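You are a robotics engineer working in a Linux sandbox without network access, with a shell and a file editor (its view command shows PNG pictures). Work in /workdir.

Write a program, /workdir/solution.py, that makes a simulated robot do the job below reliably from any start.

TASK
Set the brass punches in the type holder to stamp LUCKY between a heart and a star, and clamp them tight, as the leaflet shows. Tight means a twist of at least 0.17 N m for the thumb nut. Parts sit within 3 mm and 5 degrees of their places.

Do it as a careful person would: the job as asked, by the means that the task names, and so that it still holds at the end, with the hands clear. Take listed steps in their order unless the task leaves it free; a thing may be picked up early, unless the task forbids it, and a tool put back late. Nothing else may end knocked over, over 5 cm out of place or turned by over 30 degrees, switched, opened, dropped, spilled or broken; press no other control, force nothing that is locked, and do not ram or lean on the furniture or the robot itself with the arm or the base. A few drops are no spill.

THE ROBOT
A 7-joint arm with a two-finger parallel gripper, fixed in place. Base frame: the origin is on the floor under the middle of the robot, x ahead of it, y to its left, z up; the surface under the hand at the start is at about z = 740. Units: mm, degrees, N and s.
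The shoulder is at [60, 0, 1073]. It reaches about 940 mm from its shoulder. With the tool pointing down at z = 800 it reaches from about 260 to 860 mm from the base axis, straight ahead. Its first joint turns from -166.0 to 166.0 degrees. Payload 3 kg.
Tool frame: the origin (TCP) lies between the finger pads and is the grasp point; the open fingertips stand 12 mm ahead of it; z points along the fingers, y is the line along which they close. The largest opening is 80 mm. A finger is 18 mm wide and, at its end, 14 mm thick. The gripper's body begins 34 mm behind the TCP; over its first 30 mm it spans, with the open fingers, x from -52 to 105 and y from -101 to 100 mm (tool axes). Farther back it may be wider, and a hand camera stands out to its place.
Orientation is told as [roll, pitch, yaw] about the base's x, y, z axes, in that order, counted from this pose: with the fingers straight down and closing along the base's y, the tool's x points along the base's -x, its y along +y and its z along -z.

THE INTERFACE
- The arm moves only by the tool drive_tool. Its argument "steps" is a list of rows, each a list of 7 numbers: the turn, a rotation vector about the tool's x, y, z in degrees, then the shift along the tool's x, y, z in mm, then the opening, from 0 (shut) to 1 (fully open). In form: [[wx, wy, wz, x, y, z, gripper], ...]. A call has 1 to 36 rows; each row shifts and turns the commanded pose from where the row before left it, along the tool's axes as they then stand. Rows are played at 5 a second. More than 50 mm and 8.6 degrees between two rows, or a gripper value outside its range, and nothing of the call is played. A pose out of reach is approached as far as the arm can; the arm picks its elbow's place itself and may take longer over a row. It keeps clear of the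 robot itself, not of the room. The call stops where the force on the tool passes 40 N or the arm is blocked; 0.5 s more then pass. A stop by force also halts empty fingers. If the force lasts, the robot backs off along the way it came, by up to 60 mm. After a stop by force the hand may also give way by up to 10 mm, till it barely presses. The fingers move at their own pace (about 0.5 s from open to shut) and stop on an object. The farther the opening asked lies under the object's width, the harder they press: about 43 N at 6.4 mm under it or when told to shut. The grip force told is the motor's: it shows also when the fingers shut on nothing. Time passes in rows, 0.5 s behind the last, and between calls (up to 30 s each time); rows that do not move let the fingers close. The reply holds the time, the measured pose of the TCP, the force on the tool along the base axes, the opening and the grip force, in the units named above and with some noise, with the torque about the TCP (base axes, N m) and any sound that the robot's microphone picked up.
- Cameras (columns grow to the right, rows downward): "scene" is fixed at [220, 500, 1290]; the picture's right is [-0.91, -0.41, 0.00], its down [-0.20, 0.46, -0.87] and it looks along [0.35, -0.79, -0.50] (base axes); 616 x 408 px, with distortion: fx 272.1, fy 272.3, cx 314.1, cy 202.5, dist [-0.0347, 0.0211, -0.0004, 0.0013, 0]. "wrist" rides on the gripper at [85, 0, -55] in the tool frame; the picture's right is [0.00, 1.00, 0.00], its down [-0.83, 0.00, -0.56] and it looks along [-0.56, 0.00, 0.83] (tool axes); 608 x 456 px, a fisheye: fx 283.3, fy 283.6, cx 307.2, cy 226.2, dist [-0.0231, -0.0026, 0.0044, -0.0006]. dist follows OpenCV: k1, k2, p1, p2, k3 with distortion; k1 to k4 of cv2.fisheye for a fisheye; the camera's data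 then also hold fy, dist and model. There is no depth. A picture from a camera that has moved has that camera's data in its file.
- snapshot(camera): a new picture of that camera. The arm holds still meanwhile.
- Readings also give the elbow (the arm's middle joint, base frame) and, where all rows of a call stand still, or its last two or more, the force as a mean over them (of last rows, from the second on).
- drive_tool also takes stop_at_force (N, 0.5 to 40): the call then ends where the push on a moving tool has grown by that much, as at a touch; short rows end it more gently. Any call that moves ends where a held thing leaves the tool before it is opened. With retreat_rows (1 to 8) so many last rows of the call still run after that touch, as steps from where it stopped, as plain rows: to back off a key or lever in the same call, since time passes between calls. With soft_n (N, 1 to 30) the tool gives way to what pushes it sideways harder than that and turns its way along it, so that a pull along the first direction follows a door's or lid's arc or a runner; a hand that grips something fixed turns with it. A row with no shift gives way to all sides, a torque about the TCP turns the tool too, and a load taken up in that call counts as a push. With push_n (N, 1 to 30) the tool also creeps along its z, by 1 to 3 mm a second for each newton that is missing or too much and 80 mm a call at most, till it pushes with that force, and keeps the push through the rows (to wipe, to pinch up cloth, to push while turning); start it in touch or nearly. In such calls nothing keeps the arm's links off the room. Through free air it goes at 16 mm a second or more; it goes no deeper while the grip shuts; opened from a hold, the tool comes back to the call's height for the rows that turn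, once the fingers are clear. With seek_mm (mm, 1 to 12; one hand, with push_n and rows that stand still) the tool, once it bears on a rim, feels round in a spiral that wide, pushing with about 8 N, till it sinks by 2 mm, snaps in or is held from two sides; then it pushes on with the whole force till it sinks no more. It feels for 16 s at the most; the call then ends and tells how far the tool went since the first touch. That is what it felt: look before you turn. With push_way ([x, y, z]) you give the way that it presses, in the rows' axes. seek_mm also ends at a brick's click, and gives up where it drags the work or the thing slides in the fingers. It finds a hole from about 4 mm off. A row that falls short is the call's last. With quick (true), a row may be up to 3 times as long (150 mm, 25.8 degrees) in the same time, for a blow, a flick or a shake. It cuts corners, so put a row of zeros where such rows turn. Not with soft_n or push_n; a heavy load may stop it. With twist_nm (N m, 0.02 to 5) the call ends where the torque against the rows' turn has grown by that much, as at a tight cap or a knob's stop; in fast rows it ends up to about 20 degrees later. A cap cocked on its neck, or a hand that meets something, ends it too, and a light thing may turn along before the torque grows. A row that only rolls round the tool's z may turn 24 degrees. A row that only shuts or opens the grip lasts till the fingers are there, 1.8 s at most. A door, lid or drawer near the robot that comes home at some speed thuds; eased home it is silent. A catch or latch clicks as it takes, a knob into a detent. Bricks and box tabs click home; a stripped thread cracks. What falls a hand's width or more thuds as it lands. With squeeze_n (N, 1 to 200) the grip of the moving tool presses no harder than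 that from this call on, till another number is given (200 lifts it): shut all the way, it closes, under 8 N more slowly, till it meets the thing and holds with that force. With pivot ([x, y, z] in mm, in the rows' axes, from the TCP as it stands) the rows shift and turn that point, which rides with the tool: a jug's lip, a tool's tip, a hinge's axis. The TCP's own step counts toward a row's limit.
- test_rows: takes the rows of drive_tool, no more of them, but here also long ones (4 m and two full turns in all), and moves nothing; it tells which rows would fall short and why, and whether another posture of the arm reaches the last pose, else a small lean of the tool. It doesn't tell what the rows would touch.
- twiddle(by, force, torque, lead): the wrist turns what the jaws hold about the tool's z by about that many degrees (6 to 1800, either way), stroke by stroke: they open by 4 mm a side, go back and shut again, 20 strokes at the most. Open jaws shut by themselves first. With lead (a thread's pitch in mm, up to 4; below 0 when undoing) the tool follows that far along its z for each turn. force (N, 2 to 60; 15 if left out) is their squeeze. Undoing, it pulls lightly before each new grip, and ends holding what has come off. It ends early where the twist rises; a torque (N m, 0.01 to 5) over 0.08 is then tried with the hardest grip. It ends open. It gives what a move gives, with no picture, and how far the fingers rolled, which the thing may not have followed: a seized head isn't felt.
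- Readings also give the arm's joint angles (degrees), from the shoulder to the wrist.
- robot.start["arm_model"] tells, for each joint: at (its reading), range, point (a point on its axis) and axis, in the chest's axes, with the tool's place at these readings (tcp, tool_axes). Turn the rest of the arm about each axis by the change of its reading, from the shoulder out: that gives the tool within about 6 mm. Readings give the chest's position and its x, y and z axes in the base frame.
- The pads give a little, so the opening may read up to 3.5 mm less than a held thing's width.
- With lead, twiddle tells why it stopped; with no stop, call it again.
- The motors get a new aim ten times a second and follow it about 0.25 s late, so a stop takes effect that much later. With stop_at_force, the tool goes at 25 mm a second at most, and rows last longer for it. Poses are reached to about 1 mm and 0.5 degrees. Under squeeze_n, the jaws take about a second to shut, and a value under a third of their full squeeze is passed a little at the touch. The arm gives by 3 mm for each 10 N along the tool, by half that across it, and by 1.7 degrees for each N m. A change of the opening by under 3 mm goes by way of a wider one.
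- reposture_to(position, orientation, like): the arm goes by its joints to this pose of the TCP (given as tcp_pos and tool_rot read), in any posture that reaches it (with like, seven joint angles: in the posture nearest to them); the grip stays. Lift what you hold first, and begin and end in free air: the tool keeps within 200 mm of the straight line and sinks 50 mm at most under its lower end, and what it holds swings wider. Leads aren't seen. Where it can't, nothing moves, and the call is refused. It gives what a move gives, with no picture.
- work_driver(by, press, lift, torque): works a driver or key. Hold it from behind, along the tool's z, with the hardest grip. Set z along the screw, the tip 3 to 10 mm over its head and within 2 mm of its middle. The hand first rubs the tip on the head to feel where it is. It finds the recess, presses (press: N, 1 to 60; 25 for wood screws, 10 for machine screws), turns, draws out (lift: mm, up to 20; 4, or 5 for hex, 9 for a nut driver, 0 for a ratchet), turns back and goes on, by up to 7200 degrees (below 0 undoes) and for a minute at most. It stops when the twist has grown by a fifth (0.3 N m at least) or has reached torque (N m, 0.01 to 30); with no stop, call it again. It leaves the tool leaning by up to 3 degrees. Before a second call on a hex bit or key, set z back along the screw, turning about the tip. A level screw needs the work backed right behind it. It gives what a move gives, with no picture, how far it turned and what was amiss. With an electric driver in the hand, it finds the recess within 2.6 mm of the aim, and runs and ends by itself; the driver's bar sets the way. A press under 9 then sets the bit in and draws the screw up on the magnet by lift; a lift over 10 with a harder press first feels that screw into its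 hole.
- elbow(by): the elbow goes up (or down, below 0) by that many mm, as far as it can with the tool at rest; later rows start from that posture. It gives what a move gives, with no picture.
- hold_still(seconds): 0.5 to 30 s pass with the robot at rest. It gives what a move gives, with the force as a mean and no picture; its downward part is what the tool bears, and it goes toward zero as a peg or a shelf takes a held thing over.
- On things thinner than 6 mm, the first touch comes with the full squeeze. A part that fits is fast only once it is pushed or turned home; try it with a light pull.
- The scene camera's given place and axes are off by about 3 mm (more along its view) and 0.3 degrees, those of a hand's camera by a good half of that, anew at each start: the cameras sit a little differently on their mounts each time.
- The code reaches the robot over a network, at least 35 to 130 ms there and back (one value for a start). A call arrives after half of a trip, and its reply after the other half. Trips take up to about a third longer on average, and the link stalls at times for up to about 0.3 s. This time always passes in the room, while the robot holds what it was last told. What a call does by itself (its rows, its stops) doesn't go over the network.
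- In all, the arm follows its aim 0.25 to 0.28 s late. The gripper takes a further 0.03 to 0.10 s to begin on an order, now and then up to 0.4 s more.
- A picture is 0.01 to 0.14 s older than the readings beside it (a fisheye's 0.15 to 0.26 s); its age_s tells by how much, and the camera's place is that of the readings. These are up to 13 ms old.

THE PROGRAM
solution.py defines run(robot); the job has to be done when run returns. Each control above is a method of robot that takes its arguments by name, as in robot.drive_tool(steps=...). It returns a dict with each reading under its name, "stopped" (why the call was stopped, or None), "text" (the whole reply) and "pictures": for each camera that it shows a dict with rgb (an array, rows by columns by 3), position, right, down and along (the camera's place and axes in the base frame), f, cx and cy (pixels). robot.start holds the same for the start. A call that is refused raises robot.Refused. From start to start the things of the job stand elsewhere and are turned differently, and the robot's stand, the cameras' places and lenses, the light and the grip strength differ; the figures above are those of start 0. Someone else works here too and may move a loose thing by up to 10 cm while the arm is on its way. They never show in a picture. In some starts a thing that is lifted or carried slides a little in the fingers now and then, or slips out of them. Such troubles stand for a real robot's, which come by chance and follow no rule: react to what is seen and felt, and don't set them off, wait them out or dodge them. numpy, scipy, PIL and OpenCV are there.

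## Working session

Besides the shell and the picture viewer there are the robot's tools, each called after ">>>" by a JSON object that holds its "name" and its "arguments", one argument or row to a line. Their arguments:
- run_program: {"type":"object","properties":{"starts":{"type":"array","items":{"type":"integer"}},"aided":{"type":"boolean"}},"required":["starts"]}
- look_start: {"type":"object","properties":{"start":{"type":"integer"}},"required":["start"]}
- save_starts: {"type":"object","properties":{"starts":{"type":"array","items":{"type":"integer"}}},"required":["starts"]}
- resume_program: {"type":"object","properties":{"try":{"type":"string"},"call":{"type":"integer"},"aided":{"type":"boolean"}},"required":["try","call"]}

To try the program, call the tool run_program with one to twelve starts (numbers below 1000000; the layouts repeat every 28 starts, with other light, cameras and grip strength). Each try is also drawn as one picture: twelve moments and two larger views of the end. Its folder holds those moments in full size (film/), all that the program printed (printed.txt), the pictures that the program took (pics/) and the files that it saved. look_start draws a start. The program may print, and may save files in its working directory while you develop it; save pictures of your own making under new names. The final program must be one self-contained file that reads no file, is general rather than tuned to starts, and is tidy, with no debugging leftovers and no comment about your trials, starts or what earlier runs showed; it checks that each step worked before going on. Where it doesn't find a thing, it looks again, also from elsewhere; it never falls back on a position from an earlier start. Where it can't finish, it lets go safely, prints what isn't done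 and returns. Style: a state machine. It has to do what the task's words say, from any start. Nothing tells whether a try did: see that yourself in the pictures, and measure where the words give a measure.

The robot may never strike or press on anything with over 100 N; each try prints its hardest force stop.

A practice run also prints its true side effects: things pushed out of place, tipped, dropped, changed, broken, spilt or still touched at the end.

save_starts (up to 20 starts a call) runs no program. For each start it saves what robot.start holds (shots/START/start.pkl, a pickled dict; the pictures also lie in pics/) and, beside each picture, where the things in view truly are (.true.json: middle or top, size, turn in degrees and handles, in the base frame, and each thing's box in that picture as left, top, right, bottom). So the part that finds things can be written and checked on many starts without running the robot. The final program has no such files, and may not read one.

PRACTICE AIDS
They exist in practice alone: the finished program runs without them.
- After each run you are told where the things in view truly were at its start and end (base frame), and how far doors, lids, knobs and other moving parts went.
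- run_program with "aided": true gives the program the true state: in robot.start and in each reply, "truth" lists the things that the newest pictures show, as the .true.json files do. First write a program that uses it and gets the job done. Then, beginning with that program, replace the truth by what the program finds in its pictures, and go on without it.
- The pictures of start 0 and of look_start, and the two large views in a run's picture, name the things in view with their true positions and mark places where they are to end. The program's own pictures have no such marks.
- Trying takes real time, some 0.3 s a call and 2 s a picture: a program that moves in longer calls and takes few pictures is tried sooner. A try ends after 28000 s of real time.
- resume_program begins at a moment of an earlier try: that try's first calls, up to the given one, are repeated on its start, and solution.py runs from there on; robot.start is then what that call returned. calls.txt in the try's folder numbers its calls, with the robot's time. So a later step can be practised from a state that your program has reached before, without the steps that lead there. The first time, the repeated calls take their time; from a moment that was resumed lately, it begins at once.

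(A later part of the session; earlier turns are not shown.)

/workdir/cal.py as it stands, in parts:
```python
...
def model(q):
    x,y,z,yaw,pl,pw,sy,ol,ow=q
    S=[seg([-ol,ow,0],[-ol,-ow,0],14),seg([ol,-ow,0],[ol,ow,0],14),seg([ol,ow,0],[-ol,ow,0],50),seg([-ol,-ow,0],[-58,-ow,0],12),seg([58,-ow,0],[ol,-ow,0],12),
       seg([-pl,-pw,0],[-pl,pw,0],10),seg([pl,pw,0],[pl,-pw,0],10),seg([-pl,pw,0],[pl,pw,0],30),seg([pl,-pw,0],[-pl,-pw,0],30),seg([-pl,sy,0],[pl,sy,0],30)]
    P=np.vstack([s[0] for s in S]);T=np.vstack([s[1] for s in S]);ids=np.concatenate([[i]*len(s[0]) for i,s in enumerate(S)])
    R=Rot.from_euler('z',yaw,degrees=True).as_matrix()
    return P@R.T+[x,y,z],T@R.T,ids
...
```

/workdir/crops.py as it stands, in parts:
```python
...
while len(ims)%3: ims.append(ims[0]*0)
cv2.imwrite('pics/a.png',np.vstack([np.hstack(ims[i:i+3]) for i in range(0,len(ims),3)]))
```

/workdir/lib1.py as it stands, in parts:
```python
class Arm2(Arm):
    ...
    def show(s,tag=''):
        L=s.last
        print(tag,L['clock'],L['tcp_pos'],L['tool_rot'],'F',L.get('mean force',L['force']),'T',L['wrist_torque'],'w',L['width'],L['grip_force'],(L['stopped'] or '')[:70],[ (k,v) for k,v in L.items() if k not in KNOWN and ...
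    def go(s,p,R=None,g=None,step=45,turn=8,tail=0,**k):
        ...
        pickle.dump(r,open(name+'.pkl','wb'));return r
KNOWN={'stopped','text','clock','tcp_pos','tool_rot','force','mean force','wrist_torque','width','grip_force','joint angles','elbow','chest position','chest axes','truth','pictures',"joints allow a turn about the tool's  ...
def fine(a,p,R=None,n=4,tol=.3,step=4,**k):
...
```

```bash
mkdir -p /workdir/src; cd /workdir; cat > src/a_head.py <<'E'
"""Sets star, Y, K, C, U, L and heart in the type holder and clamps them.

A state machine (class Job) finds, picks, places and checks one part after the
other. Poses are 4x4 matrices in mm; a part's frame lies in the middle of its
underside. In the holder's frame x runs from the star to the heart, y points
away from the red stripe and z = 0 is the table.
"""
from collections import Counter, namedtuple
from functools import lru_cache
from itertools import product

import cv2
import numpy as np
from scipy.ndimage import gaussian_filter1d, map_coordinates, maximum_filter
from scipy.optimize import least_squares
from scipy.spatial.transform import Rotation

# ---------------------------------------------------------------- the kit

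ROUGH_TABLE_Z = 740.0
ROW = ("star", "Y", "K", "C", "U", "L", "heart")
NUTS = ("left nut", "right nut")
STEPS = ROW + ("keeper",) + NUTS

HOLDER_TOP, POCKET_FLOOR, POCKET_END, POCKET_SIDE = 20.0, 8.0, 56.85, 13.4
STUD_X, STUD_TOP = 80.0, 33.0
TRAY_FLOOR, BOARD_TOP, REST_TOP = 4.0, 10.0, 12.0
PUNCH_WIDTH, FOOT_LENGTH, HEAD_LENGTH = 16.0, 26.0, 19.0
SHOULDER_Z, FACE_Z, GLYPH_Z = 12.0, 22.0, 23.0
KEEPER_WIDTH, KEEPER_HEIGHT = 33.0, 5.0
NUT_WIDTH, NUT_HEIGHT, THREAD_PITCH = 24.0, 14.0, 1.0

# Centre lines of the mirrored letters; J, T and V are spare punches.
STROKE_WIDTH = 3.0
LETTERS = {
    "Y": [[(-4.6, 6.1), (0, 0), (4.6, 6.1)], [(0, 0), (0, -6.1)]],
    "K": [[(4.6, 6.1), (4.6, -6.1)], [(-4.6, 6.1), (4.6, -1.2)], [(1.0, 1.2), (-4.6, -6.1)]],
    "C": [[(-4.6, 3.7), (-2.1, 6.1), (2.1, 6.1), (4.6, 3.4), (4.6, -3.4), (2.1, -6.1),
           (-2.1, -6.1), (-4.6, -3.7)]],
    "U": [[(-4.6, 6.1), (-4.6, -3.4), (-2.1, -6.1), (2.1, -6.1), (4.6, -3.4), (4.6, 6.1)]],
    "L": [[(4.6, 6.1), (4.6, -6.1), (-4.6, -6.1)]],
    "J": [[(-4.0, 6.1), (-4.0, -3.4), (-1.6, -6.1), (2.1, -6.1), (4.6, -3.0)]],
    "T": [[(-4.6, 6.1), (4.6, 6.1)], [(0, 6.1), (0, -6.1)]],
    "V": [[(-4.6, 6.1), (0, -6.1), (4.6, 6.1)]],
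}
GLYPHS = ("star", "heart") + tuple(LETTERS)

# ---------------------------------------------------------------- the robot

FULL_OPENING, FINGERTIP, FINGER_HALF_WIDTH, FINGER_THICKNESS = 80.0, 12.0, 9.0, 14.0
TOOL_DOWN = np.diag([-1.0, 1.0, -1.0, 1.0])

E
cat > src/b_geom.py <<'E'

# ---------------------------------------------------------------- geometry

def pose(x=0.0, y=0.0, z=0.0, roll=0.0, pitch=0.0, yaw=0.0):
    matrix = np.eye(4)
    matrix[:3, :3] = Rotation.from_euler("xyz", [roll, pitch, yaw], degrees=True).as_matrix()
    matrix[:3, 3] = x, y, z
    return matrix


inverse = np.linalg.inv


def carry(frame, points):
    """Points given in a frame, as seen from that frame's parent."""
    return np.asarray(points, float) @ frame[:3, :3].T + frame[:3, 3]


def unit(vectors):
    return vectors / (np.linalg.norm(vectors, axis=-1, keepdims=True) + 1e-12)


def wrap(angle):
    return (angle + 180.0) % 360.0 - 180.0


def bearing(vector):
    return float(np.degrees(np.arctan2(vector[1], vector[0])))


def yaw_of(frame):
    return bearing(frame[:2, 0])


def tilt_of(frame):
    return float(np.degrees(np.arccos(np.clip(frame[2, 2], -1.0, 1.0))))


def apart(a, b):
    """Level distance between two poses."""
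    return float(np.linalg.norm(a[:2, 3] - b[:2, 3]))


def raised(frame, height):
    return pose(z=height) @ frame


def ray_entry(eye, points, boxes):
    """Where rays first enter any box: 0 at the eye, 1 at their point, inf for a miss."""
    ways = points - eye + 1e-9
    entry = np.full(ways.shape[:-1], np.inf)
    for low, high in boxes:
        a, b = (np.array(low) - eye) / ways, (np.array(high) - eye) / ways
        near, far = np.minimum(a, b).max(-1), np.maximum(a, b).min(-1)
        entry = np.where((near < far) & (far > 0), np.minimum(entry, near), entry)
    return entry


# ---------------------------------------------------------------- pictures

GREY, YELLOW, BLUE = range(3)
CHANNEL_MIX = np.array([[0.3, 0.59, 0.11], [0.5, 0.5, -1.0], [-1.0, 0.0, 1.0]], np.float32)


def hand_boxes(opening):
    """The gripper's body and fingers in the tool frame, a little too large."""
    half = opening / 2
    boxes = [((-22, -104, -90), (22, 104, -32))]
    for wide, inner, outer, back, front in ((10, -0.5, 15.5, -12, 12.7), (13, 5, 29, -34, -6)):
        boxes.append(((-wide, half + inner, back), (wide, half + outer, front)))
        boxes.append(((-wide, -half - outer, back), (wide, -half - inner, front)))
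    return boxes


class View:
    """A white-balanced picture with its camera and the hand that hides part of it."""

    def __init__(self, picture, tool=None, opening=0.0, mount=np.eye(4)):
        self.lens, self.tool, self.opening = picture, tool, opening
        self.given = np.eye(4)
        self.given[:3] = np.column_stack([picture[k] for k in ("right", "down", "along", "position")])
        self.remount(mount)
        rgb = np.asarray(picture["rgb"], np.float32)
        self.size = np.array(rgb.shape[1::-1])
        white = np.median((rgb if tool is None else self.body_patch(rgb)).reshape(-1, 3), axis=0) + 1
        self.rgb = rgb * (white.mean() / white)
        self.channels = self.rgb @ CHANNEL_MIX.T

    def body_patch(self, rgb):
        """Pixels of the gripper's white body."""
        spots = [(20, y, z) for y in range(-30, 31, 3) for z in (-38, -40, -42)]
        columns, rows = np.clip(self.project(carry(self.tool, spots)).astype(int), 0, self.size - 1).T
        return rgb[rows, columns]

    def remount(self, mount):
        self.camera = self.given @ mount
        self.eye = self.camera[:3, 3]

    def project(self, points):
        x, y, z = np.moveaxis((points - self.eye) @ self.camera[:3, :3], -1, 0)
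        lens = self.lens
        k = lens.get("dist", np.zeros(5))
        if lens.get("model") == "fisheye":
            radius = np.hypot(x, y) + 1e-12
            angle = np.minimum(np.arctan2(radius, z), 1.6)
            s = angle ** 2
            scale = angle * (1 + s * (k[0] + s * (k[1] + s * (k[2] + s * k[3])))) / radius
            u, v = x * scale, y * scale
        else:
            depth = np.maximum(z, 1.0)
            x, y = x / depth, y / depth
            s = np.minimum(x * x + y * y, 3.0)
            scale = 1 + s * (k[0] + s * (k[1] + s * k[4]))
            u = x * scale + 2 * k[2] * x * y + k[3] * (s + 2 * x * x)
            v = y * scale + 2 * k[3] * x * y + k[2] * (s + 2 * y * y)
        return np.stack([lens["cx"] + lens["f"] * u, lens["cy"] + lens.get("fy", lens["f"]) * v], -1)

    def shows(self, points):
        pixels = self.project(points)
        shown = ((pixels > 3) & (pixels < self.size - 4)).all(-1)
        if self.lens.get("model") == "fisheye":
            shown &= np.linalg.norm(pixels - self.size / 2, axis=-1) < 0.48 * self.size[0]
        if self.tool is not None:
            to_tool = inverse(self.tool)
            shown &= ray_entry(carry(to_tool, self.eye), carry(to_tool, points), hand_boxes(self.opening)) > 1
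        return shown

    def sample(self, pixels, channel, blur=0.0):
        image = cv2.GaussianBlur(self.channels, (0, 0), blur) if blur else self.channels
        where = [pixels[..., 1], pixels[..., 0], np.broadcast_to(channel, pixels.shape[:-1])]
        return map_coordinates(image, where, order=1, mode="nearest")


def ramp(values, low, high):
    return np.clip((values - low) / (high - low), 0, 1).astype(np.float32)


class Plan:
    """A view redrawn on the xy plane of a frame: columns along x, rows along y."""

    def __init__(self, view, frame, half_x, half_y, step):
        self.frame, self.step = frame, step
        x, y = np.meshgrid(np.arange(-half_x, half_x + step / 2, step),
                           np.arange(-half_y, half_y + step / 2, step))
        self.points = carry(frame, np.dstack([x, y, np.zeros_like(x)]))
        self.shown = view.shows(self.points)
        self.rgb = cv2.remap(view.rgb, view.project(self.points).astype(np.float32), None, cv2.INTER_LINEAR)
        self.rgb[~self.shown] = 0
        self.grey = self.rgb @ CHANNEL_MIX[GREY]
        red, green, blue = np.moveaxis(self.rgb / (self.rgb.sum(-1, keepdims=True) + 30), -1, 0)
        self.redness, self.yellowness, self.blueness = red - green, green - blue, blue - red

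    def peaks(self, score, least, spacing):
        """Rows and columns of the score's peaks, the highest first."""
        tops = np.argwhere((score > least) & (score == maximum_filter(score, int(spacing / self.step) | 1)))
        kept = []
        for top in sorted(tops, key=lambda cell: -score[tuple(cell)]):
            if all(np.linalg.norm(top - other) * self.step > spacing for other in kept):
                kept.append(top)
        return [tuple(top) for top in kept]

    def match(self, layers, radius, angles, least, spacing):
        """Poses of a pattern. A layer is (image, weight, region(x, y)); its mean there counts."""
        ticks = np.arange(-round(radius / self.step), round(radius / self.step) + 1) * self.step
        u, v = np.meshgrid(ticks, ticks)
        best, turn = np.full(self.grey.shape, -np.inf), np.zeros(self.grey.shape)
        for angle in angles:
            c, s = np.cos(np.radians(angle)), np.sin(np.radians(angle))
            score = 0
            for image, weight, region in layers:
                kernel = region(c * u + s * v, c * v - s * u).astype(np.float32)
                kernel *= weight / kernel.sum()
                score = score + cv2.filter2D(image, -1, kernel, borderType=cv2.BORDER_CONSTANT)
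            turn[score > best] = angle
            best = np.maximum(best, score)
        return [pose(*self.points[cell], yaw=yaw_of(self.frame) + turn[cell])
                for cell in self.peaks(best, least, spacing)]


def oblong(half_x, half_y, at_y=0.0, without=None):
    def region(x, y):
        inside = (abs(x) <= half_x) & (abs(y - at_y) <= half_y)
        return inside if without is None else inside & ~without(x, y)
    return region


def ring(inner, outer):
    return lambda x, y: (np.hypot(x, y) >= inner) & (np.hypot(x, y) <= outer)

E
cat > src/c_models.py <<'E'

# ---------------------------------------------------------------- edge models
# A model gives the edges that show from an eye (in the part's frame): points,
# tangents, the side on which the picture's channel is higher, and that channel.

Edges = namedtuple("Edges", "points tangents sides channel")


def join(parts):
    return Edges(*(np.concatenate(column) for column in zip(*parts)))


def select(edges, keep):
    return Edges(*(column[keep] for column in edges))


def line(start, end, side, channel, spacing):
    start, end = np.array(start, float), np.array(end, float)
    count = max(1, int(np.linalg.norm(end - start) / spacing) - 1)
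    points = np.linspace(start, end, count + 2)[1:-1]
    return Edges(points, np.tile(unit(end - start), (count, 1)),
                 np.tile(np.array(side, float), (count, 1)), np.full(count, channel))


def circle(radius, z, outward, channel, count):
    angles = np.linspace(0, 2 * np.pi, count, endpoint=False)
    spokes = np.column_stack([np.cos(angles), np.sin(angles), np.zeros(count)])
    return Edges(radius * spokes + [0, 0, z], np.cross([0, 0, 1], spokes), outward * spokes,
                 np.full(count, channel))


def silhouette(boxes, eye, channel, spacing, margin):
    """The outline of a union of boxes against whatever lies behind it."""
    parts = []
    for box, axis in product(np.array(boxes, float), range(3)):
        others = [(axis + 1) % 3, (axis + 2) % 3]
        for corner in product((0, 1), repeat=2):
            ends = box.copy()
            ends[:, others] = box[corner, others]
            parts.append(line(*ends, box.mean(0) - ends.mean(0), channel, spacing))
    edges = join(parts)
    inward = unit(np.cross(edges.tangents, edges.points - eye))
    inward *= np.sign((inward * edges.sides).sum(1, keepdims=True))
    free = np.isinf(ray_entry(eye, edges.points - 0.02 * inward, boxes))
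    free &= np.isinf(ray_entry(eye, edges.points - margin * inward, boxes))
    return select(edges._replace(sides=inward), free)


def holder_edges(_eye):
    parts = [((-100, 22), (100, 22), (0, -1)), ((-POCKET_END, -17.5), (POCKET_END, -17.5), (0, 1))]
    for s in (-1, 1):
        parts += [((100 * s, -22), (100 * s, 22), (-s, 0)), ((58 * s, -22), (100 * s, -22), (0, 1)),
                  ((POCKET_END * s, -POCKET_SIDE), (POCKET_END * s, POCKET_SIDE), (s, 0)),
                  ((-POCKET_END, POCKET_SIDE * s), (POCKET_END, POCKET_SIDE * s), (0, s))]
    return join([line((*a, HOLDER_TOP), (*b, HOLDER_TOP), (*side, 0), GREY, 3.0) for a, b, side in parts])


KEEPER_BOXES = [((-95, -16.5, 0), (95, -10.3, 5)), ((-95, 10.3, 0), (95, 16.5, 5)),
                ((-95, -10.3, 0), (-57.5, 10.3, 5)), ((57.5, -10.3, 0), (95, 10.3, 5))]


def keeper_edges(eye):
    edges = silhouette(KEEPER_BOXES, eye, BLUE, 1.0, 1.0)
    crosswise = abs(edges.tangents[:, 0]) < 0.5
    return select(edges, crosswise | (np.arange(len(crosswise)) % 4 == 0))


def nut_edges(eye):
    radius = NUT_WIDTH / 2
    top, foot = (circle(radius, z, -1, YELLOW, 72) for z in (NUT_HEIGHT, 0.0))
    facing = ((eye - top.points) * top.sides).sum(1) < 0
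    parts = [select(top, ~facing), select(foot, facing), circle(3.3, NUT_HEIGHT, 1, GREY, 24)]
    if facing.any():
        flank = unit(np.cross([0, 0, 1], eye))
        parts += [line(s * radius * flank, s * radius * flank + [0, 0, NUT_HEIGHT], -s * flank, YELLOW, 1.5)
                  for s in (-1, 1)]
    return join(parts)


GLYPH_DOTS, GLYPH_HALF = 20, 10


@lru_cache(maxsize=None)
def glyph_mask(glyph):
    """The glyph on a square of GLYPH_DOTS dots a millimetre, rows along y."""
    def dots(points):
        return np.round((np.array(points) + GLYPH_HALF) * GLYPH_DOTS).astype(np.int32)

    mask = np.zeros((2 * GLYPH_HALF * GLYPH_DOTS + 1,) * 2, np.uint8)
    if glyph == "star":
        t = np.radians(np.arange(10) * 36)
        radii = np.tile([7.6, 3.0], 5)
        cv2.fillPoly(mask, [dots(np.column_stack([radii * np.sin(t), radii * np.cos(t) - 0.3]))], 1)
    elif glyph == "heart":
        t = np.linspace(0, 2 * np.pi, 80)
        height = 13 * np.cos(t) - 5 * np.cos(2 * t) - 2 * np.cos(3 * t) - np.cos(4 * t)
        cv2.fillPoly(mask, [dots(np.column_stack([6.6 * np.sin(t) ** 3, 0.45 * height + 1.2]))], 1)
    else:
        cv2.polylines(mask, [dots(s) for s in LETTERS[glyph]], False, 1, int(STROKE_WIDTH * GLYPH_DOTS))
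    return mask


@lru_cache(maxsize=None)
def glyph_outline(glyph):
    contour = max(cv2.findContours(glyph_mask(glyph), cv2.RETR_EXTERNAL, cv2.CHAIN_APPROX_NONE)[0], key=len)
    points = np.column_stack([contour[:, 0] / GLYPH_DOTS - GLYPH_HALF, np.zeros(len(contour))])
    ahead, behind = unit(np.roll(points, -12, 0) - points), unit(points - np.roll(points, 12, 0))
    tangents = unit(ahead + behind)
    inward = np.cross([0, 0, np.sign(cv2.contourArea(contour, oriented=True))], tangents)
    smooth = ((ahead * behind).sum(1) > 0.7) & (np.arange(len(points)) % 12 == 0)
    return select(Edges(points, tangents, inward, np.full(len(points), GREY)), smooth)


PUNCH_BOXES = [((-7.9, -12.9, 0.8), (7.9, 12.9, SHOULDER_Z)), ((-7.9, -9.4, SHOULDER_Z), (7.9, 9.4, FACE_Z))]
FACE_HALF = (7.4, 8.9)


def punch_model(glyph):
    def punch_edges(eye):
        body = silhouette(PUNCH_BOXES, eye, YELLOW, 1.2, 1.0)
        if eye[2] < FACE_Z:
            return body
        parts = [select(body, body.points[:, 2] < FACE_Z - 0.01)]
        x, y = FACE_HALF
        for s in (-1, 1):
            if s * eye[0] > x + 0.12 * eye[2]:
                parts.append(line((s * x, -y, FACE_Z), (s * x, y, FACE_Z), (s, 0, 0), YELLOW, 1.2))
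            if s * eye[1] > y + 0.12 * eye[2]:
                parts.append(line((-x, s * y, FACE_Z), (x, s * y, FACE_Z), (0, s, 0), YELLOW, 1.2))
        outline = glyph_outline(glyph)
        flank_shows = ((eye - outline.points) * outline.sides).sum(1) < 0
        lift = np.outer(np.where(flank_shows, FACE_Z, GLYPH_Z), [0, 0, 1])
        return join(parts + [outline._replace(points=outline.points + lift)])
    return punch_edges


def model_of(part):
    return punch_model(part) if part in GLYPHS else keeper_edges if part == "keeper" else nut_edges


# ---------------------------------------------------------------- fitting models to pictures

def edge_normals(view, edges, frame):
    """The edges' pixels, and their normals toward the higher side."""
    pixels, ahead, aside = (view.project(carry(frame, edges.points + 0.2 * step))
                            for step in (0, edges.tangents, edges.sides))
    normals = unit((ahead - pixels)[:, ::-1] * [1, -1])
    return pixels, normals * np.sign((normals * (aside - pixels)).sum(1, keepdims=True))


def shown_edges(view, model, frame):
    edges = model(carry(inverse(frame), view.eye))
    return select(edges, view.shows(carry(frame, edges.points)))


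class EdgeMatch:
    """For each edge point of a model, the steepest step within some pixels of it."""

    def __init__(self, view, model, frame, reach):
        self.view, self.edges = view, shown_edges(view, model, frame)
        pixels, self.normals = edge_normals(view, self.edges, frame)
        offsets = np.arange(-reach - 2, reach + 2.1, 0.25)
        profiles = view.sample(pixels[:, None] + offsets[:, None] * self.normals[:, None],
                               self.edges.channel[:, None])
        slopes = 4 * gaussian_filter1d(profiles, 2.5, axis=1, order=1)
        top = (slopes * (1 - 0.3 * abs(offsets) / reach))[:, 8:-8].argmax(1) + 8
        before, peak, after = (slopes[np.arange(len(top)), top + i] for i in (-1, 0, 1))
        self.found = (peak > 2.5) & (peak >= before) & (peak >= after)
        between = np.clip((after - before) / np.maximum(2 * peak - before - after, 1e-6), -1, 1) / 8
        self.pixels = pixels + (offsets[top] + between)[:, None] * self.normals

    def misses(self, frame):
        gaps = self.view.project(carry(frame, self.edges.points)) - self.pixels
        return (gaps * self.normals).sum(1) * self.found

    def agrees(self, frame):
        return self.found & (abs(self.misses(frame)) < 1.2)


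def refine(views, model, guess, spread, reaches=(4, 2.5, 2)):
    """The pose near a guess that fits the pictures, and the share of edges that agree.

    spread tells how far off the guess may be along and about its own axes.
    """
    spread = np.array(spread, float)
    free = np.diag(spread)[spread > 0]
    change = np.zeros(len(free))

    def moved(amounts):
        return guess @ pose(*amounts @ free)

    def misses(amounts, matches):
        frame = moved(amounts)
        return np.concatenate([m.misses(frame) for m in matches] + [amounts])

    for reach in reaches:
        matches = [EdgeMatch(view, model, moved(change), reach) for view in views]
        change = least_squares(misses, change, args=(matches,), loss="cauchy",
                               f_scale=reach / 4, max_nfev=15).x
    agree = np.concatenate([m.agrees(moved(change)) for m in matches])
    return moved(change), agree.sum() / max(len(agree), 40)


def best_guess(view, model, guesses):
    """Of poses that are turned nearly alike, the one whose edges show most clearly."""
    middle = guesses[len(guesses) // 2]
    edges = shown_edges(view, model, middle)
    normals = edge_normals(view, edges, middle)[1]
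    pixels = view.project(np.array([carry(guess, edges.points) for guess in guesses]))
    steps = view.sample(pixels + normals, edges.channel, 1.0) - view.sample(pixels - normals, edges.channel, 1.0)
    return guesses[int(np.tanh(steps / 25).sum(1).argmax())]


def calibrate(views, holder):
    """The holder's pose and the camera's true seat on the wrist, from views all round."""
    def misses(values, matches):
        for view in views:
            view.remount(pose(*values[4:]))
        frame = holder @ pose(*values[:3], yaw=values[3])
        return np.concatenate([m.misses(frame) for m in matches] + [values[4:] * [0.3, 0.3, 0.3, 3, 3, 3]])

    values = np.zeros(10)
    for reach in (8, 4, 2, 1.5):
        misses(values, [])
        frame = holder @ pose(*values[:3], yaw=values[3])
        matches = [EdgeMatch(view, holder_edges, frame, reach) for view in views]
        values = least_squares(misses, values, args=(matches,), loss="soft_l1", f_scale=0.3).x
    misses(values, [])
    frame = holder @ pose(*values[:3], yaw=values[3])
    return frame, pose(*values[4:]), min(m.agrees(frame).mean() for m in matches)

E
cat > dev.py <<'E'
import glob,pickle,sys,time
exec(''.join(open(f).read() for f in sorted(glob.glob('/workdir/src/*.py'))))
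np.set_printoptions(precision=2,suppress=True,linewidth=170)
def tool_of(L): return pose(*L['tcp_pos'],*L['tool_rot'])@TOOL_DOWN
def load(f,mount=np.eye(4)):
    d=pickle.load(open(f,'rb'));v=View(d['pictures']['wrist'],tool_of(d['last']),d['last']['width'],d.get('mount',mount));v.d=d;return v
def six(T): return np.r_[T[:3,3],Rotation.from_matrix(T[:3,:3]).as_euler('xyz',degrees=True)]
def draw(v,model,T,half=50,zoom=4,label=''):
    m=EdgeMatch(v,model,T,2);px=v.project(carry(T,m.edges.points))
    c=np.round(v.project(carry(T,[0,0,12]))).astype(int)
    M=np.array([[zoom,0,-(c[0]-half)*zoom],[0,zoom,-(c[1]-half)*zoom]],float)
    im=cv2.warpAffine(np.clip(255*(v.rgb/255)**.75,0,255).astype(np.uint8)[...,::-1].copy(),M,(int(2*half*zoom),)*2,flags=cv2.INTER_CUBIC)
    for p,ok in zip(px,m.agrees(T)):
        cv2.circle(im,tuple(np.round((p-c+half)*zoom).astype(int)),1,(0,255,0) if ok else (0,0,255),-1)
    cv2.putText(im,label,(4,16),0,.55,(255,255,0),1)
    return im
def sheet(ims,n=4,f='pics/a.png'):
    ims=list(ims)
    while len(ims)%n: ims.append(ims[0]*0)
    cv2.imwrite(f,np.vstack([np.hstack(ims[i:i+n]) for i in range(0,len(ims),n)]))
E
cat > t1.py <<'E'
exec(open('dev.py').read())
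V=[load(f'runs/005_start0/cal{i}.pkl') for i in range(13)]
for sub in (range(13),(1,4,10),(1,3,5,11),(1,4,7,10),(0,5,6,11,12)):
    t=time.time();H,M,q=calibrate([V[i] for i in sub],pose(571,39,741,yaw=-90.5));print(six(H),six(M),q,time.time()-t)
    if len(sub)==13: M0=M
pickle.dump(M0,open('M0.pkl','wb'))
V=[load(f'runs/005_start0/tr{i}.pkl',M0) for i in range(12)]
P={'J':(703,16,-96,0),'U':(704,67,-1,8),'heart':(705,118,-87,6),'V':(706,169,89,7),'K':(707,220,-91,2),'C':(759,15,179,3),'Y':(760,66,92,3),'T':(761,117,-1,4),'star':(751,158,-75,5),'L':(763,219,89,5)}
ims=[];out={}
for n,(x,y,a,i) in P.items():
    g=pose(x-.4,y+.5,744,yaw=a);vs=[v for v in V[:10] if np.linalg.norm(v.eye-g[:3,3])<165]
    T,q=refine(vs,punch_model(n),g,[3,3,3,0,0,5]);print(n,len(vs),six(T),q);ims.append(draw(V[i],punch_model(n),T,45,4));out[n]=T
T,q=refine(V[10:],keeper_edges,pose(726,-162,752,yaw=-84),[3,3,3,0,0,5]);print(six(T),q);ims.append(draw(V[10],keeper_edges,T@pose(x=70),90,2))
v=load('runs/009_start0/n01.pkl',M0);T,q=refine([v],nut_edges,v.tool@TOOL_DOWN@pose(z=-19),[3,1,3,0,5,0]);print(six(inverse(v.tool@TOOL_DOWN)@T),q);ims.append(draw(v,nut_edges,T,45,4))
sheet(ims)
E
python3 t1.py
```

```text
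[569.59  40.47 740.     0.     0.   -89.94] [ 0.63  0.31 -1.43 -0.24 -0.02  0.06] 0.345 0.6125490665435791
[569.64  40.42 739.71   0.     0.   -90.14] [ 0.63  0.76 -1.26 -0.03 -0.03  0.28] 0.4560669456066946 0.1366734504699707
[569.51  40.37 740.11   0.     0.   -90.17] [ 0.65  0.3  -1.56 -0.2  -0.1   0.31] 0.415 0.14906978607177734
[569.64  40.38 739.61   0.     0.   -89.93] [ 0.69  0.85 -1.21  0.01 -0.04  0.04] 0.3891213389121339 0.1239013671875
[569.53  40.51 740.09   0.     0.   -89.97] [ 0.62  0.43 -1.47 -0.24 -0.03  0.08] 0.46 0.20143628120422363
J 5 [703.02  16.78 744.48   0.     0.   -95.95] 0.30659767141009053
U 8 [703.79  67.63 744.52   0.     0.    -0.58] 0.32687165775401067
heart 10 [704.42 118.73 744.63   0.     0.   -86.93] 0.2673484295105917
V 6 [705.41 169.73 744.52   0.     0.    89.2 ] 0.3057259713701431
K 3 [706.38 221.07 743.37   0.     0.   -91.09] 0.2748091603053435
C 3 [759.21  15.8  744.48   0.     0.   179.52] 0.34444444444444444
Y 4 [759.79  66.88 744.64   0.     0.    92.08] 0.30854430379746833
T 6 [760.75 117.86 744.68   0.     0.    -0.86] 0.2850574712643678
star 5 [750.06 157.97 744.71   0.     0.   -74.84] 0.32887700534759357
L 3 [762.99 220.31 743.73   0.     0.    89.31] 0.26616915422885573
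[ 725.93 -161.27  751.95    0.      0.    -83.61] 0.205761316872428
[  0.3    0.74 -18.7   -0.     2.29   0.  ] 0.2
```

View /workdir/pics/a.png

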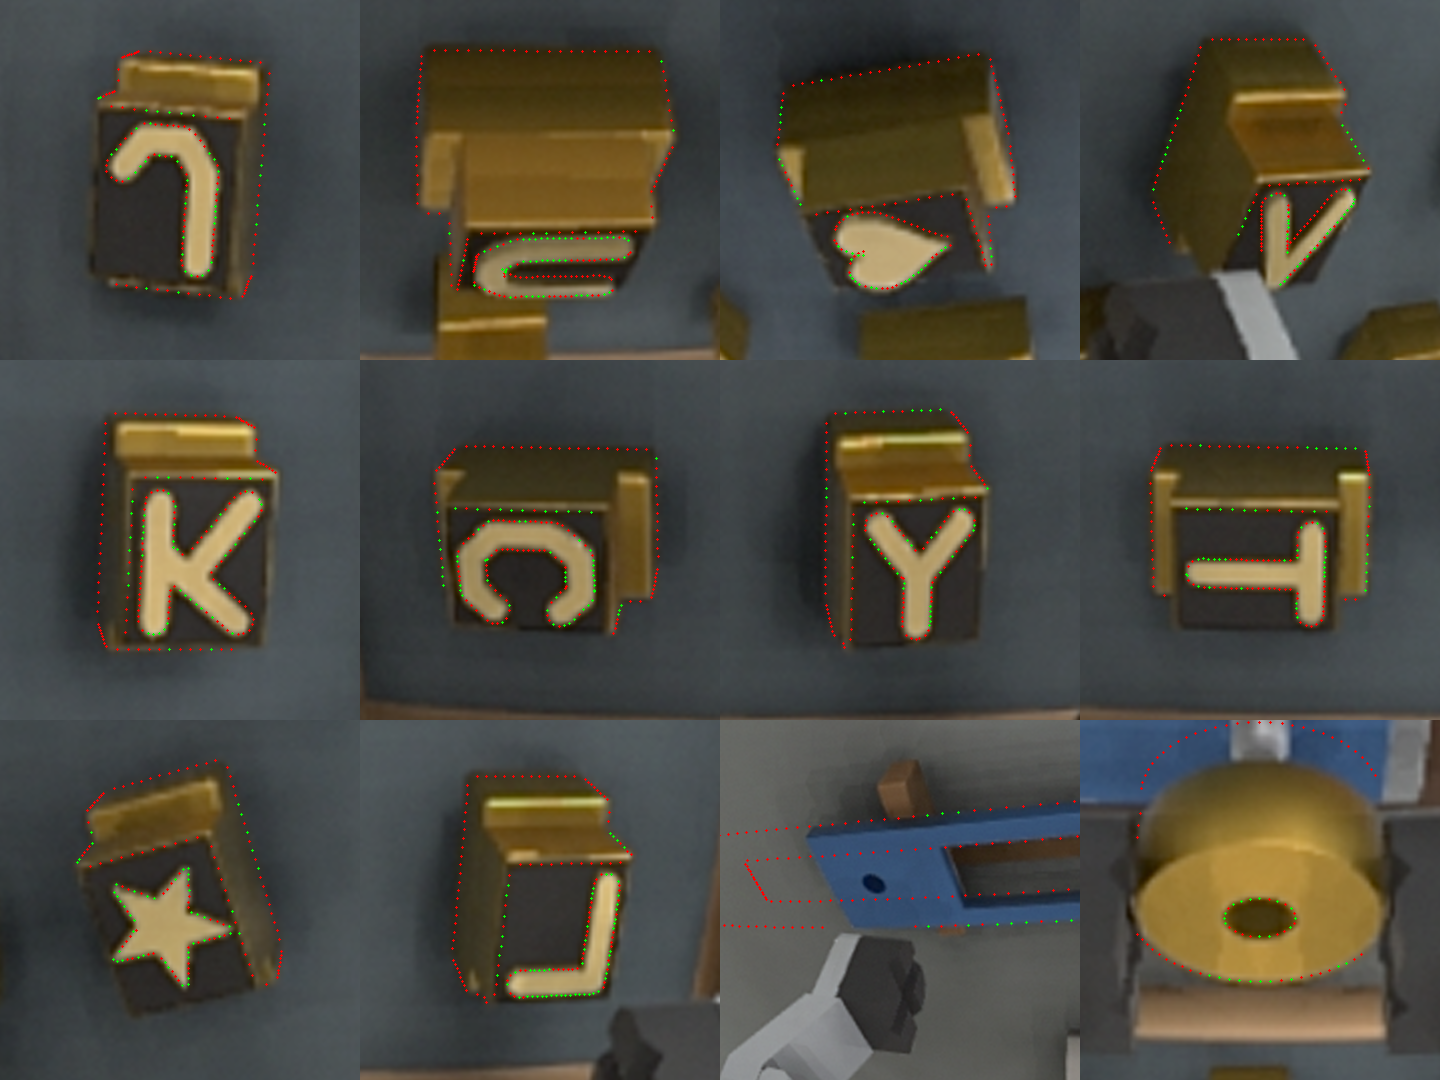

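```bash
cd /workdir; python3 - <<'E'
s=open('src/c_models.py').read()
s=s.replace("""        top = (slopes * (1 - 0.3 * abs(offsets) / reach))[:, 8:-8].argmax(1) + 8
""","""        crests = slopes * (slopes == maximum_filter(slopes, (1, 3)))
        top = (crests * (1 - 0.5 * abs(offsets) / reach))[:, 8:-8].argmax(1) + 8
""")
s=s.replace("for z in (NUT_HEIGHT, 0.0))","for z in (NUT_HEIGHT, NUT_COLLAR))")
s=s.replace("""        parts += [line(s * radius * flank, s * radius * flank + [0, 0, NUT_HEIGHT], -s * flank, YELLOW, 1.5)
                  for s in (-1, 1)]""","""        parts += [line(side + [0, 0, NUT_COLLAR], side + [0, 0, NUT_HEIGHT], -unit(side), YELLOW, 1.5)
                  for side in (radius * flank, -radius * flank)]""")
s=s.replace("np.tile([7.6, 3.0], 5)","np.tile(STAR[:2], 5)").replace("np.cos(t) - 0.3]","np.cos(t) + STAR[2]]").replace("[6.6 * np.sin(t) ** 3, 0.45 * height + 1.2]","[HEART[0] * np.sin(t) ** 3, HEART[1]/15 * height + HEART[2]]").replace("GLYPH_DOTS, GLYPH_HALF = 20, 10\n","GLYPH_DOTS, GLYPH_HALF = 20, 10\nSTAR=[7.6,3,-.3];HEART=[6.6,6.75,1.2]\n")
open('src/c_models.py','w').write(s)
s=open('src/a_head.py').read()
s=s.replace("NUT_WIDTH, NUT_HEIGHT, THREAD_PITCH = 24.0, 14.0, 1.0","NUT_WIDTH, NUT_HEIGHT, NUT_COLLAR, THREAD_PITCH = 24.0, 14.0, 5.0, 1.0")
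open('src/a_head.py','w').write(s)
E
cat > t2.py <<'E'
exec(open('dev.py').read())
V=[load(f'runs/005_start0/cal{i}.pkl') for i in range(13)]
for sub in (range(13),(1,4,10),(1,3,5,11),(1,4,7,10),(0,5,6,11,12)):
    t=time.time();H,M,q=calibrate([V[i] for i in sub],pose(571,39,741,yaw=-90.5));print(six(H),six(M),round(q,2))
    if len(sub)==13: M0=M
pickle.dump(M0,open('M0.pkl','wb'))
V=[load(f'runs/005_start0/tr{i}.pkl',M0) for i in range(12)]+[load('runs/008_start0/g0.pkl',M0)]
P={'J':(703,16,-96,0),'U':(704,67,-1,8),'heart':(705,118,-87,6),'V':(706,169,89,7),'K':(707,220,-91,12),'C':(759,15,179,3),'Y':(760,66,92,3),'T':(761,117,-1,4),'star':(751,158,-75,5),'L':(763,219,89,5)}
out={};VS={}
def fitall(names=P):
    for n in names:
        x,y,a,i=P[n];g=pose(x-.4,y+.5,744,yaw=a);VS[n]=[v for v in V[:10]+V[12:]*(n=='K') if np.linalg.norm(v.eye-g[:3,3])<165]
        out[n],q=refine(VS[n],punch_model(n),g,[3,3,0,0,0,5])
def cost(names):
    glyph_mask.cache_clear();glyph_outline.cache_clear();r=[]
    for n in names:
        for v in VS[n]:
            m=EdgeMatch(v,punch_model(n),out[n],2);r.append(np.log1p((m.misses(out[n])[m.found]/.5)**2))
    return np.concatenate(r).mean()
def descend(x,setx,names):
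    x=np.array(x,float)
    for st in (.3,.15,.1,.1):
        setx(x);fitall(names);c=cost(names)
        for i in range(len(x)):
            for s in (st,-st):
                while True:
                    y=x.copy();y[i]+=s;setx(y);d=cost(names)
                    if d<c-2e-4: x,c=y,d
                    else: break
    setx(x);print(list(names),x,round(c,3));return x
def setb(x):
    global PUNCH_BOXES,FACE_Z,GLYPH_Z,FACE_HALF,STROKE_WIDTH
    PUNCH_BOXES=[((-x[0],-x[1],x[2]),(x[0],x[1],x[3])),((-x[10],-x[4],x[3]),(x[10],x[4],x[5]))];FACE_Z=x[5];GLYPH_Z=x[6];FACE_HALF=x[7:9];STROKE_WIDTH=x[9]
xb=descend([7.9,12.9,.8,12,9.4,22,23,7.4,8.9,3,7.9],setb,'UVKYTL')
def sets(x): STAR[:]=x
def seth(x): HEART[:]=x
descend(STAR,sets,['star']);descend(HEART,seth,['heart'])
for n in LETTERS:
    sh=[len(s) for s in LETTERS[n]]
    def setl(x): LETTERS[n]=np.split(x.reshape(-1,2),np.cumsum(sh)[:-1])
    descend(np.concatenate(LETTERS[n]).ravel(),setl,[n])
for n in P: T,q=refine(VS[n],punch_model(n),out[n],[3,3,3,0,0,5]);print(n,six(T),round(q,2))
for NUT_COLLAR in (4,4.5,5,5.5,6):
  for f in ('n01','n10'):
    v=load(f'runs/009_start0/{f}.pkl',M0);T,q=refine([v],nut_edges,v.tool@TOOL_DOWN@pose(z=-19),[3,1,3,0,5,0]);print(NUT_COLLAR,six(inverse(v.tool@TOOL_DOWN)@T),round(q,2),abs(EdgeMatch(v,nut_edges,T,2).misses(T)).mean().round(2))
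T,q=refine(V[10:12],keeper_edges,pose(726,-162,752,yaw=-84),[3,3,3,0,0,5]);print(six(T),q)
for v in V[10:12]:
    m=EdgeMatch(v,keeper_edges,T,2);r=m.misses(T);p=m.edges.points
    print([(k,np.median(r[m.found&(abs(p[:,ax]-k)<.01)]).round(2).item()) for ax,ks in ((0,(-95,-57.5,57.5,95)),(1,(-16.5,-10.3,10.3,16.5))) for k in ks])
E
time python3 t2.py
```

```text
[569.58  40.49 740.03   0.     0.   -89.94] [ 0.59  0.39 -1.45 -0.22 -0.01  0.08] 0.93
[569.63  40.4  739.83   0.     0.   -90.45] [ 0.8   0.65 -1.37 -0.08 -0.11  0.59] 1.0
[569.5   40.57 740.03   0.     0.   -90.07] [ 0.55  0.29 -1.45 -0.2  -0.02  0.21] 0.98
[569.63  40.37 739.9    0.     0.   -90.03] [ 0.73  0.6  -1.46 -0.11 -0.06  0.16] 0.93
[569.52  40.53 740.11   0.     0.   -89.96] [ 0.58  0.46 -1.43 -0.22 -0.01  0.08] 0.98
['U', 'V', 'K', 'Y', 'T', 'L'] [ 7.75 12.75  0.65 12.4   9.4  22.3  23.7   7.25  8.9   2.55  7.8 ] 0.48
['star'] [ 7.    2.85 -0.55] 0.452
['heart'] [6.45 6.45 1.  ] 0.666
['Y'] [-4.5   6.2  -0.15  0.    4.6   6.15  0.15  0.    0.1  -6.1 ] 0.428
['K'] [ 4.55  6.1   4.6  -6.25 -4.15  6.1   4.45 -1.2   1.45  1.5  -4.55 -6.1 ] 0.408
['C'] [-4.6   4.1  -2.55  6.1   2.1   6.4   4.7   3.3   4.6  -3.4   2.3  -6.1  -2.4  -6.1  -4.45 -3.7 ] 0.462
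['U'] [-4.6  6.1 -4.6 -3.4 -2.4 -6.2  2.7 -6.1  4.6 -3.1  4.6  6.1] 0.47
['L'] [ 4.9   5.95  4.75 -6.25 -4.35 -6.35] 0.389
['J'] [-4.1   6.   -4.1  -3.1  -2.35 -6.25  2.1  -6.4   4.2  -3.25] 0.403
['T'] [-4.6   6.1   4.55  6.    0.2   6.2   0.2  -6.  ] 0.476
['V'] [-4.6   6.25  0.   -6.1   4.6   6.4 ] 0.475
J [703.22  16.63 743.95   0.     0.   -95.53] 0.94
U [703.82  67.7  744.07   0.     0.    -0.85] 0.9
heart [704.65 118.7  744.18   0.     0.   -86.91] 0.91
V [705.48 169.72 744.18   0.     0.    89.25] 0.95
K [706.23 220.84 743.99   0.     0.   -90.73] 0.92
C [759.14  15.87 744.2    0.     0.   179.58] 0.93
Y [759.87  66.81 744.19   0.     0.    92.01] 0.92
T [760.68 117.86 744.22   0.     0.    -0.74] 0.96
star [750.34 158.03 744.18   0.     0.   -74.91] 0.92
L [762.62 220.07 743.6    0.     0.    88.91] 0.93
4 [  4.58   0.81 -21.41  -0.     0.59   0.  ] 0.95 0.29
4 [  5.25   0.59 -21.77   0.    -0.02   0.  ] 0.99 0.23
4.5 [  2.88   0.8  -20.34  -0.     0.99   0.  ] 0.96 0.32
4.5 [  3.69   0.61 -20.81  -0.     0.32   0.  ] 0.98 0.32
5 [  0.86   0.77 -19.04  -0.     1.67   0.  ] 0.91 0.28
5 [  1.71   0.62 -19.55  -0.     1.05   0.  ] 0.95 0.42
5.5 [ -0.87   0.79 -17.93   0.     2.11   0.  ] 0.9 0.42
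5.5 [ -0.08   0.62 -18.42  -0.     1.63   0.  ] 0.9 0.47
6 [ -3.97   0.75 -15.9   -0.     3.59   0.  ] 0.89 0.43
6 [  1.93   0.66 -19.82   0.    -2.54   0.  ] 0.72 0.58
[ 725.93 -161.22  752.      0.      0.    -83.49] 0.7896907216494845
[(-95, -0.12), (-57.5, -0.76), (57.5, -1.32), (95, -0.12), (-16.5, -0.25), (-10.3, -0.86), (10.3, -1.25), (16.5, -0.09)]
[(-95, 0.1), (-57.5, -1.06), (57.5, nan), (95, 0.24), (-16.5, -0.36), (-10.3, -0.77), (10.3, nan), (16.5, -0.35)]
numpy/_core/fromnumeric.py:3860: RuntimeWarning: Mean of empty slice.
  return _methods._mean(a, axis=axis, dtype=dtype,
numpy/_core/_methods.py:144: RuntimeWarning: invalid value encountered in scalar divide
  ret = ret.dtype.type(ret / rcount)

real	0m41.558s
user	0m41.925s
sys	0m0.643s
```

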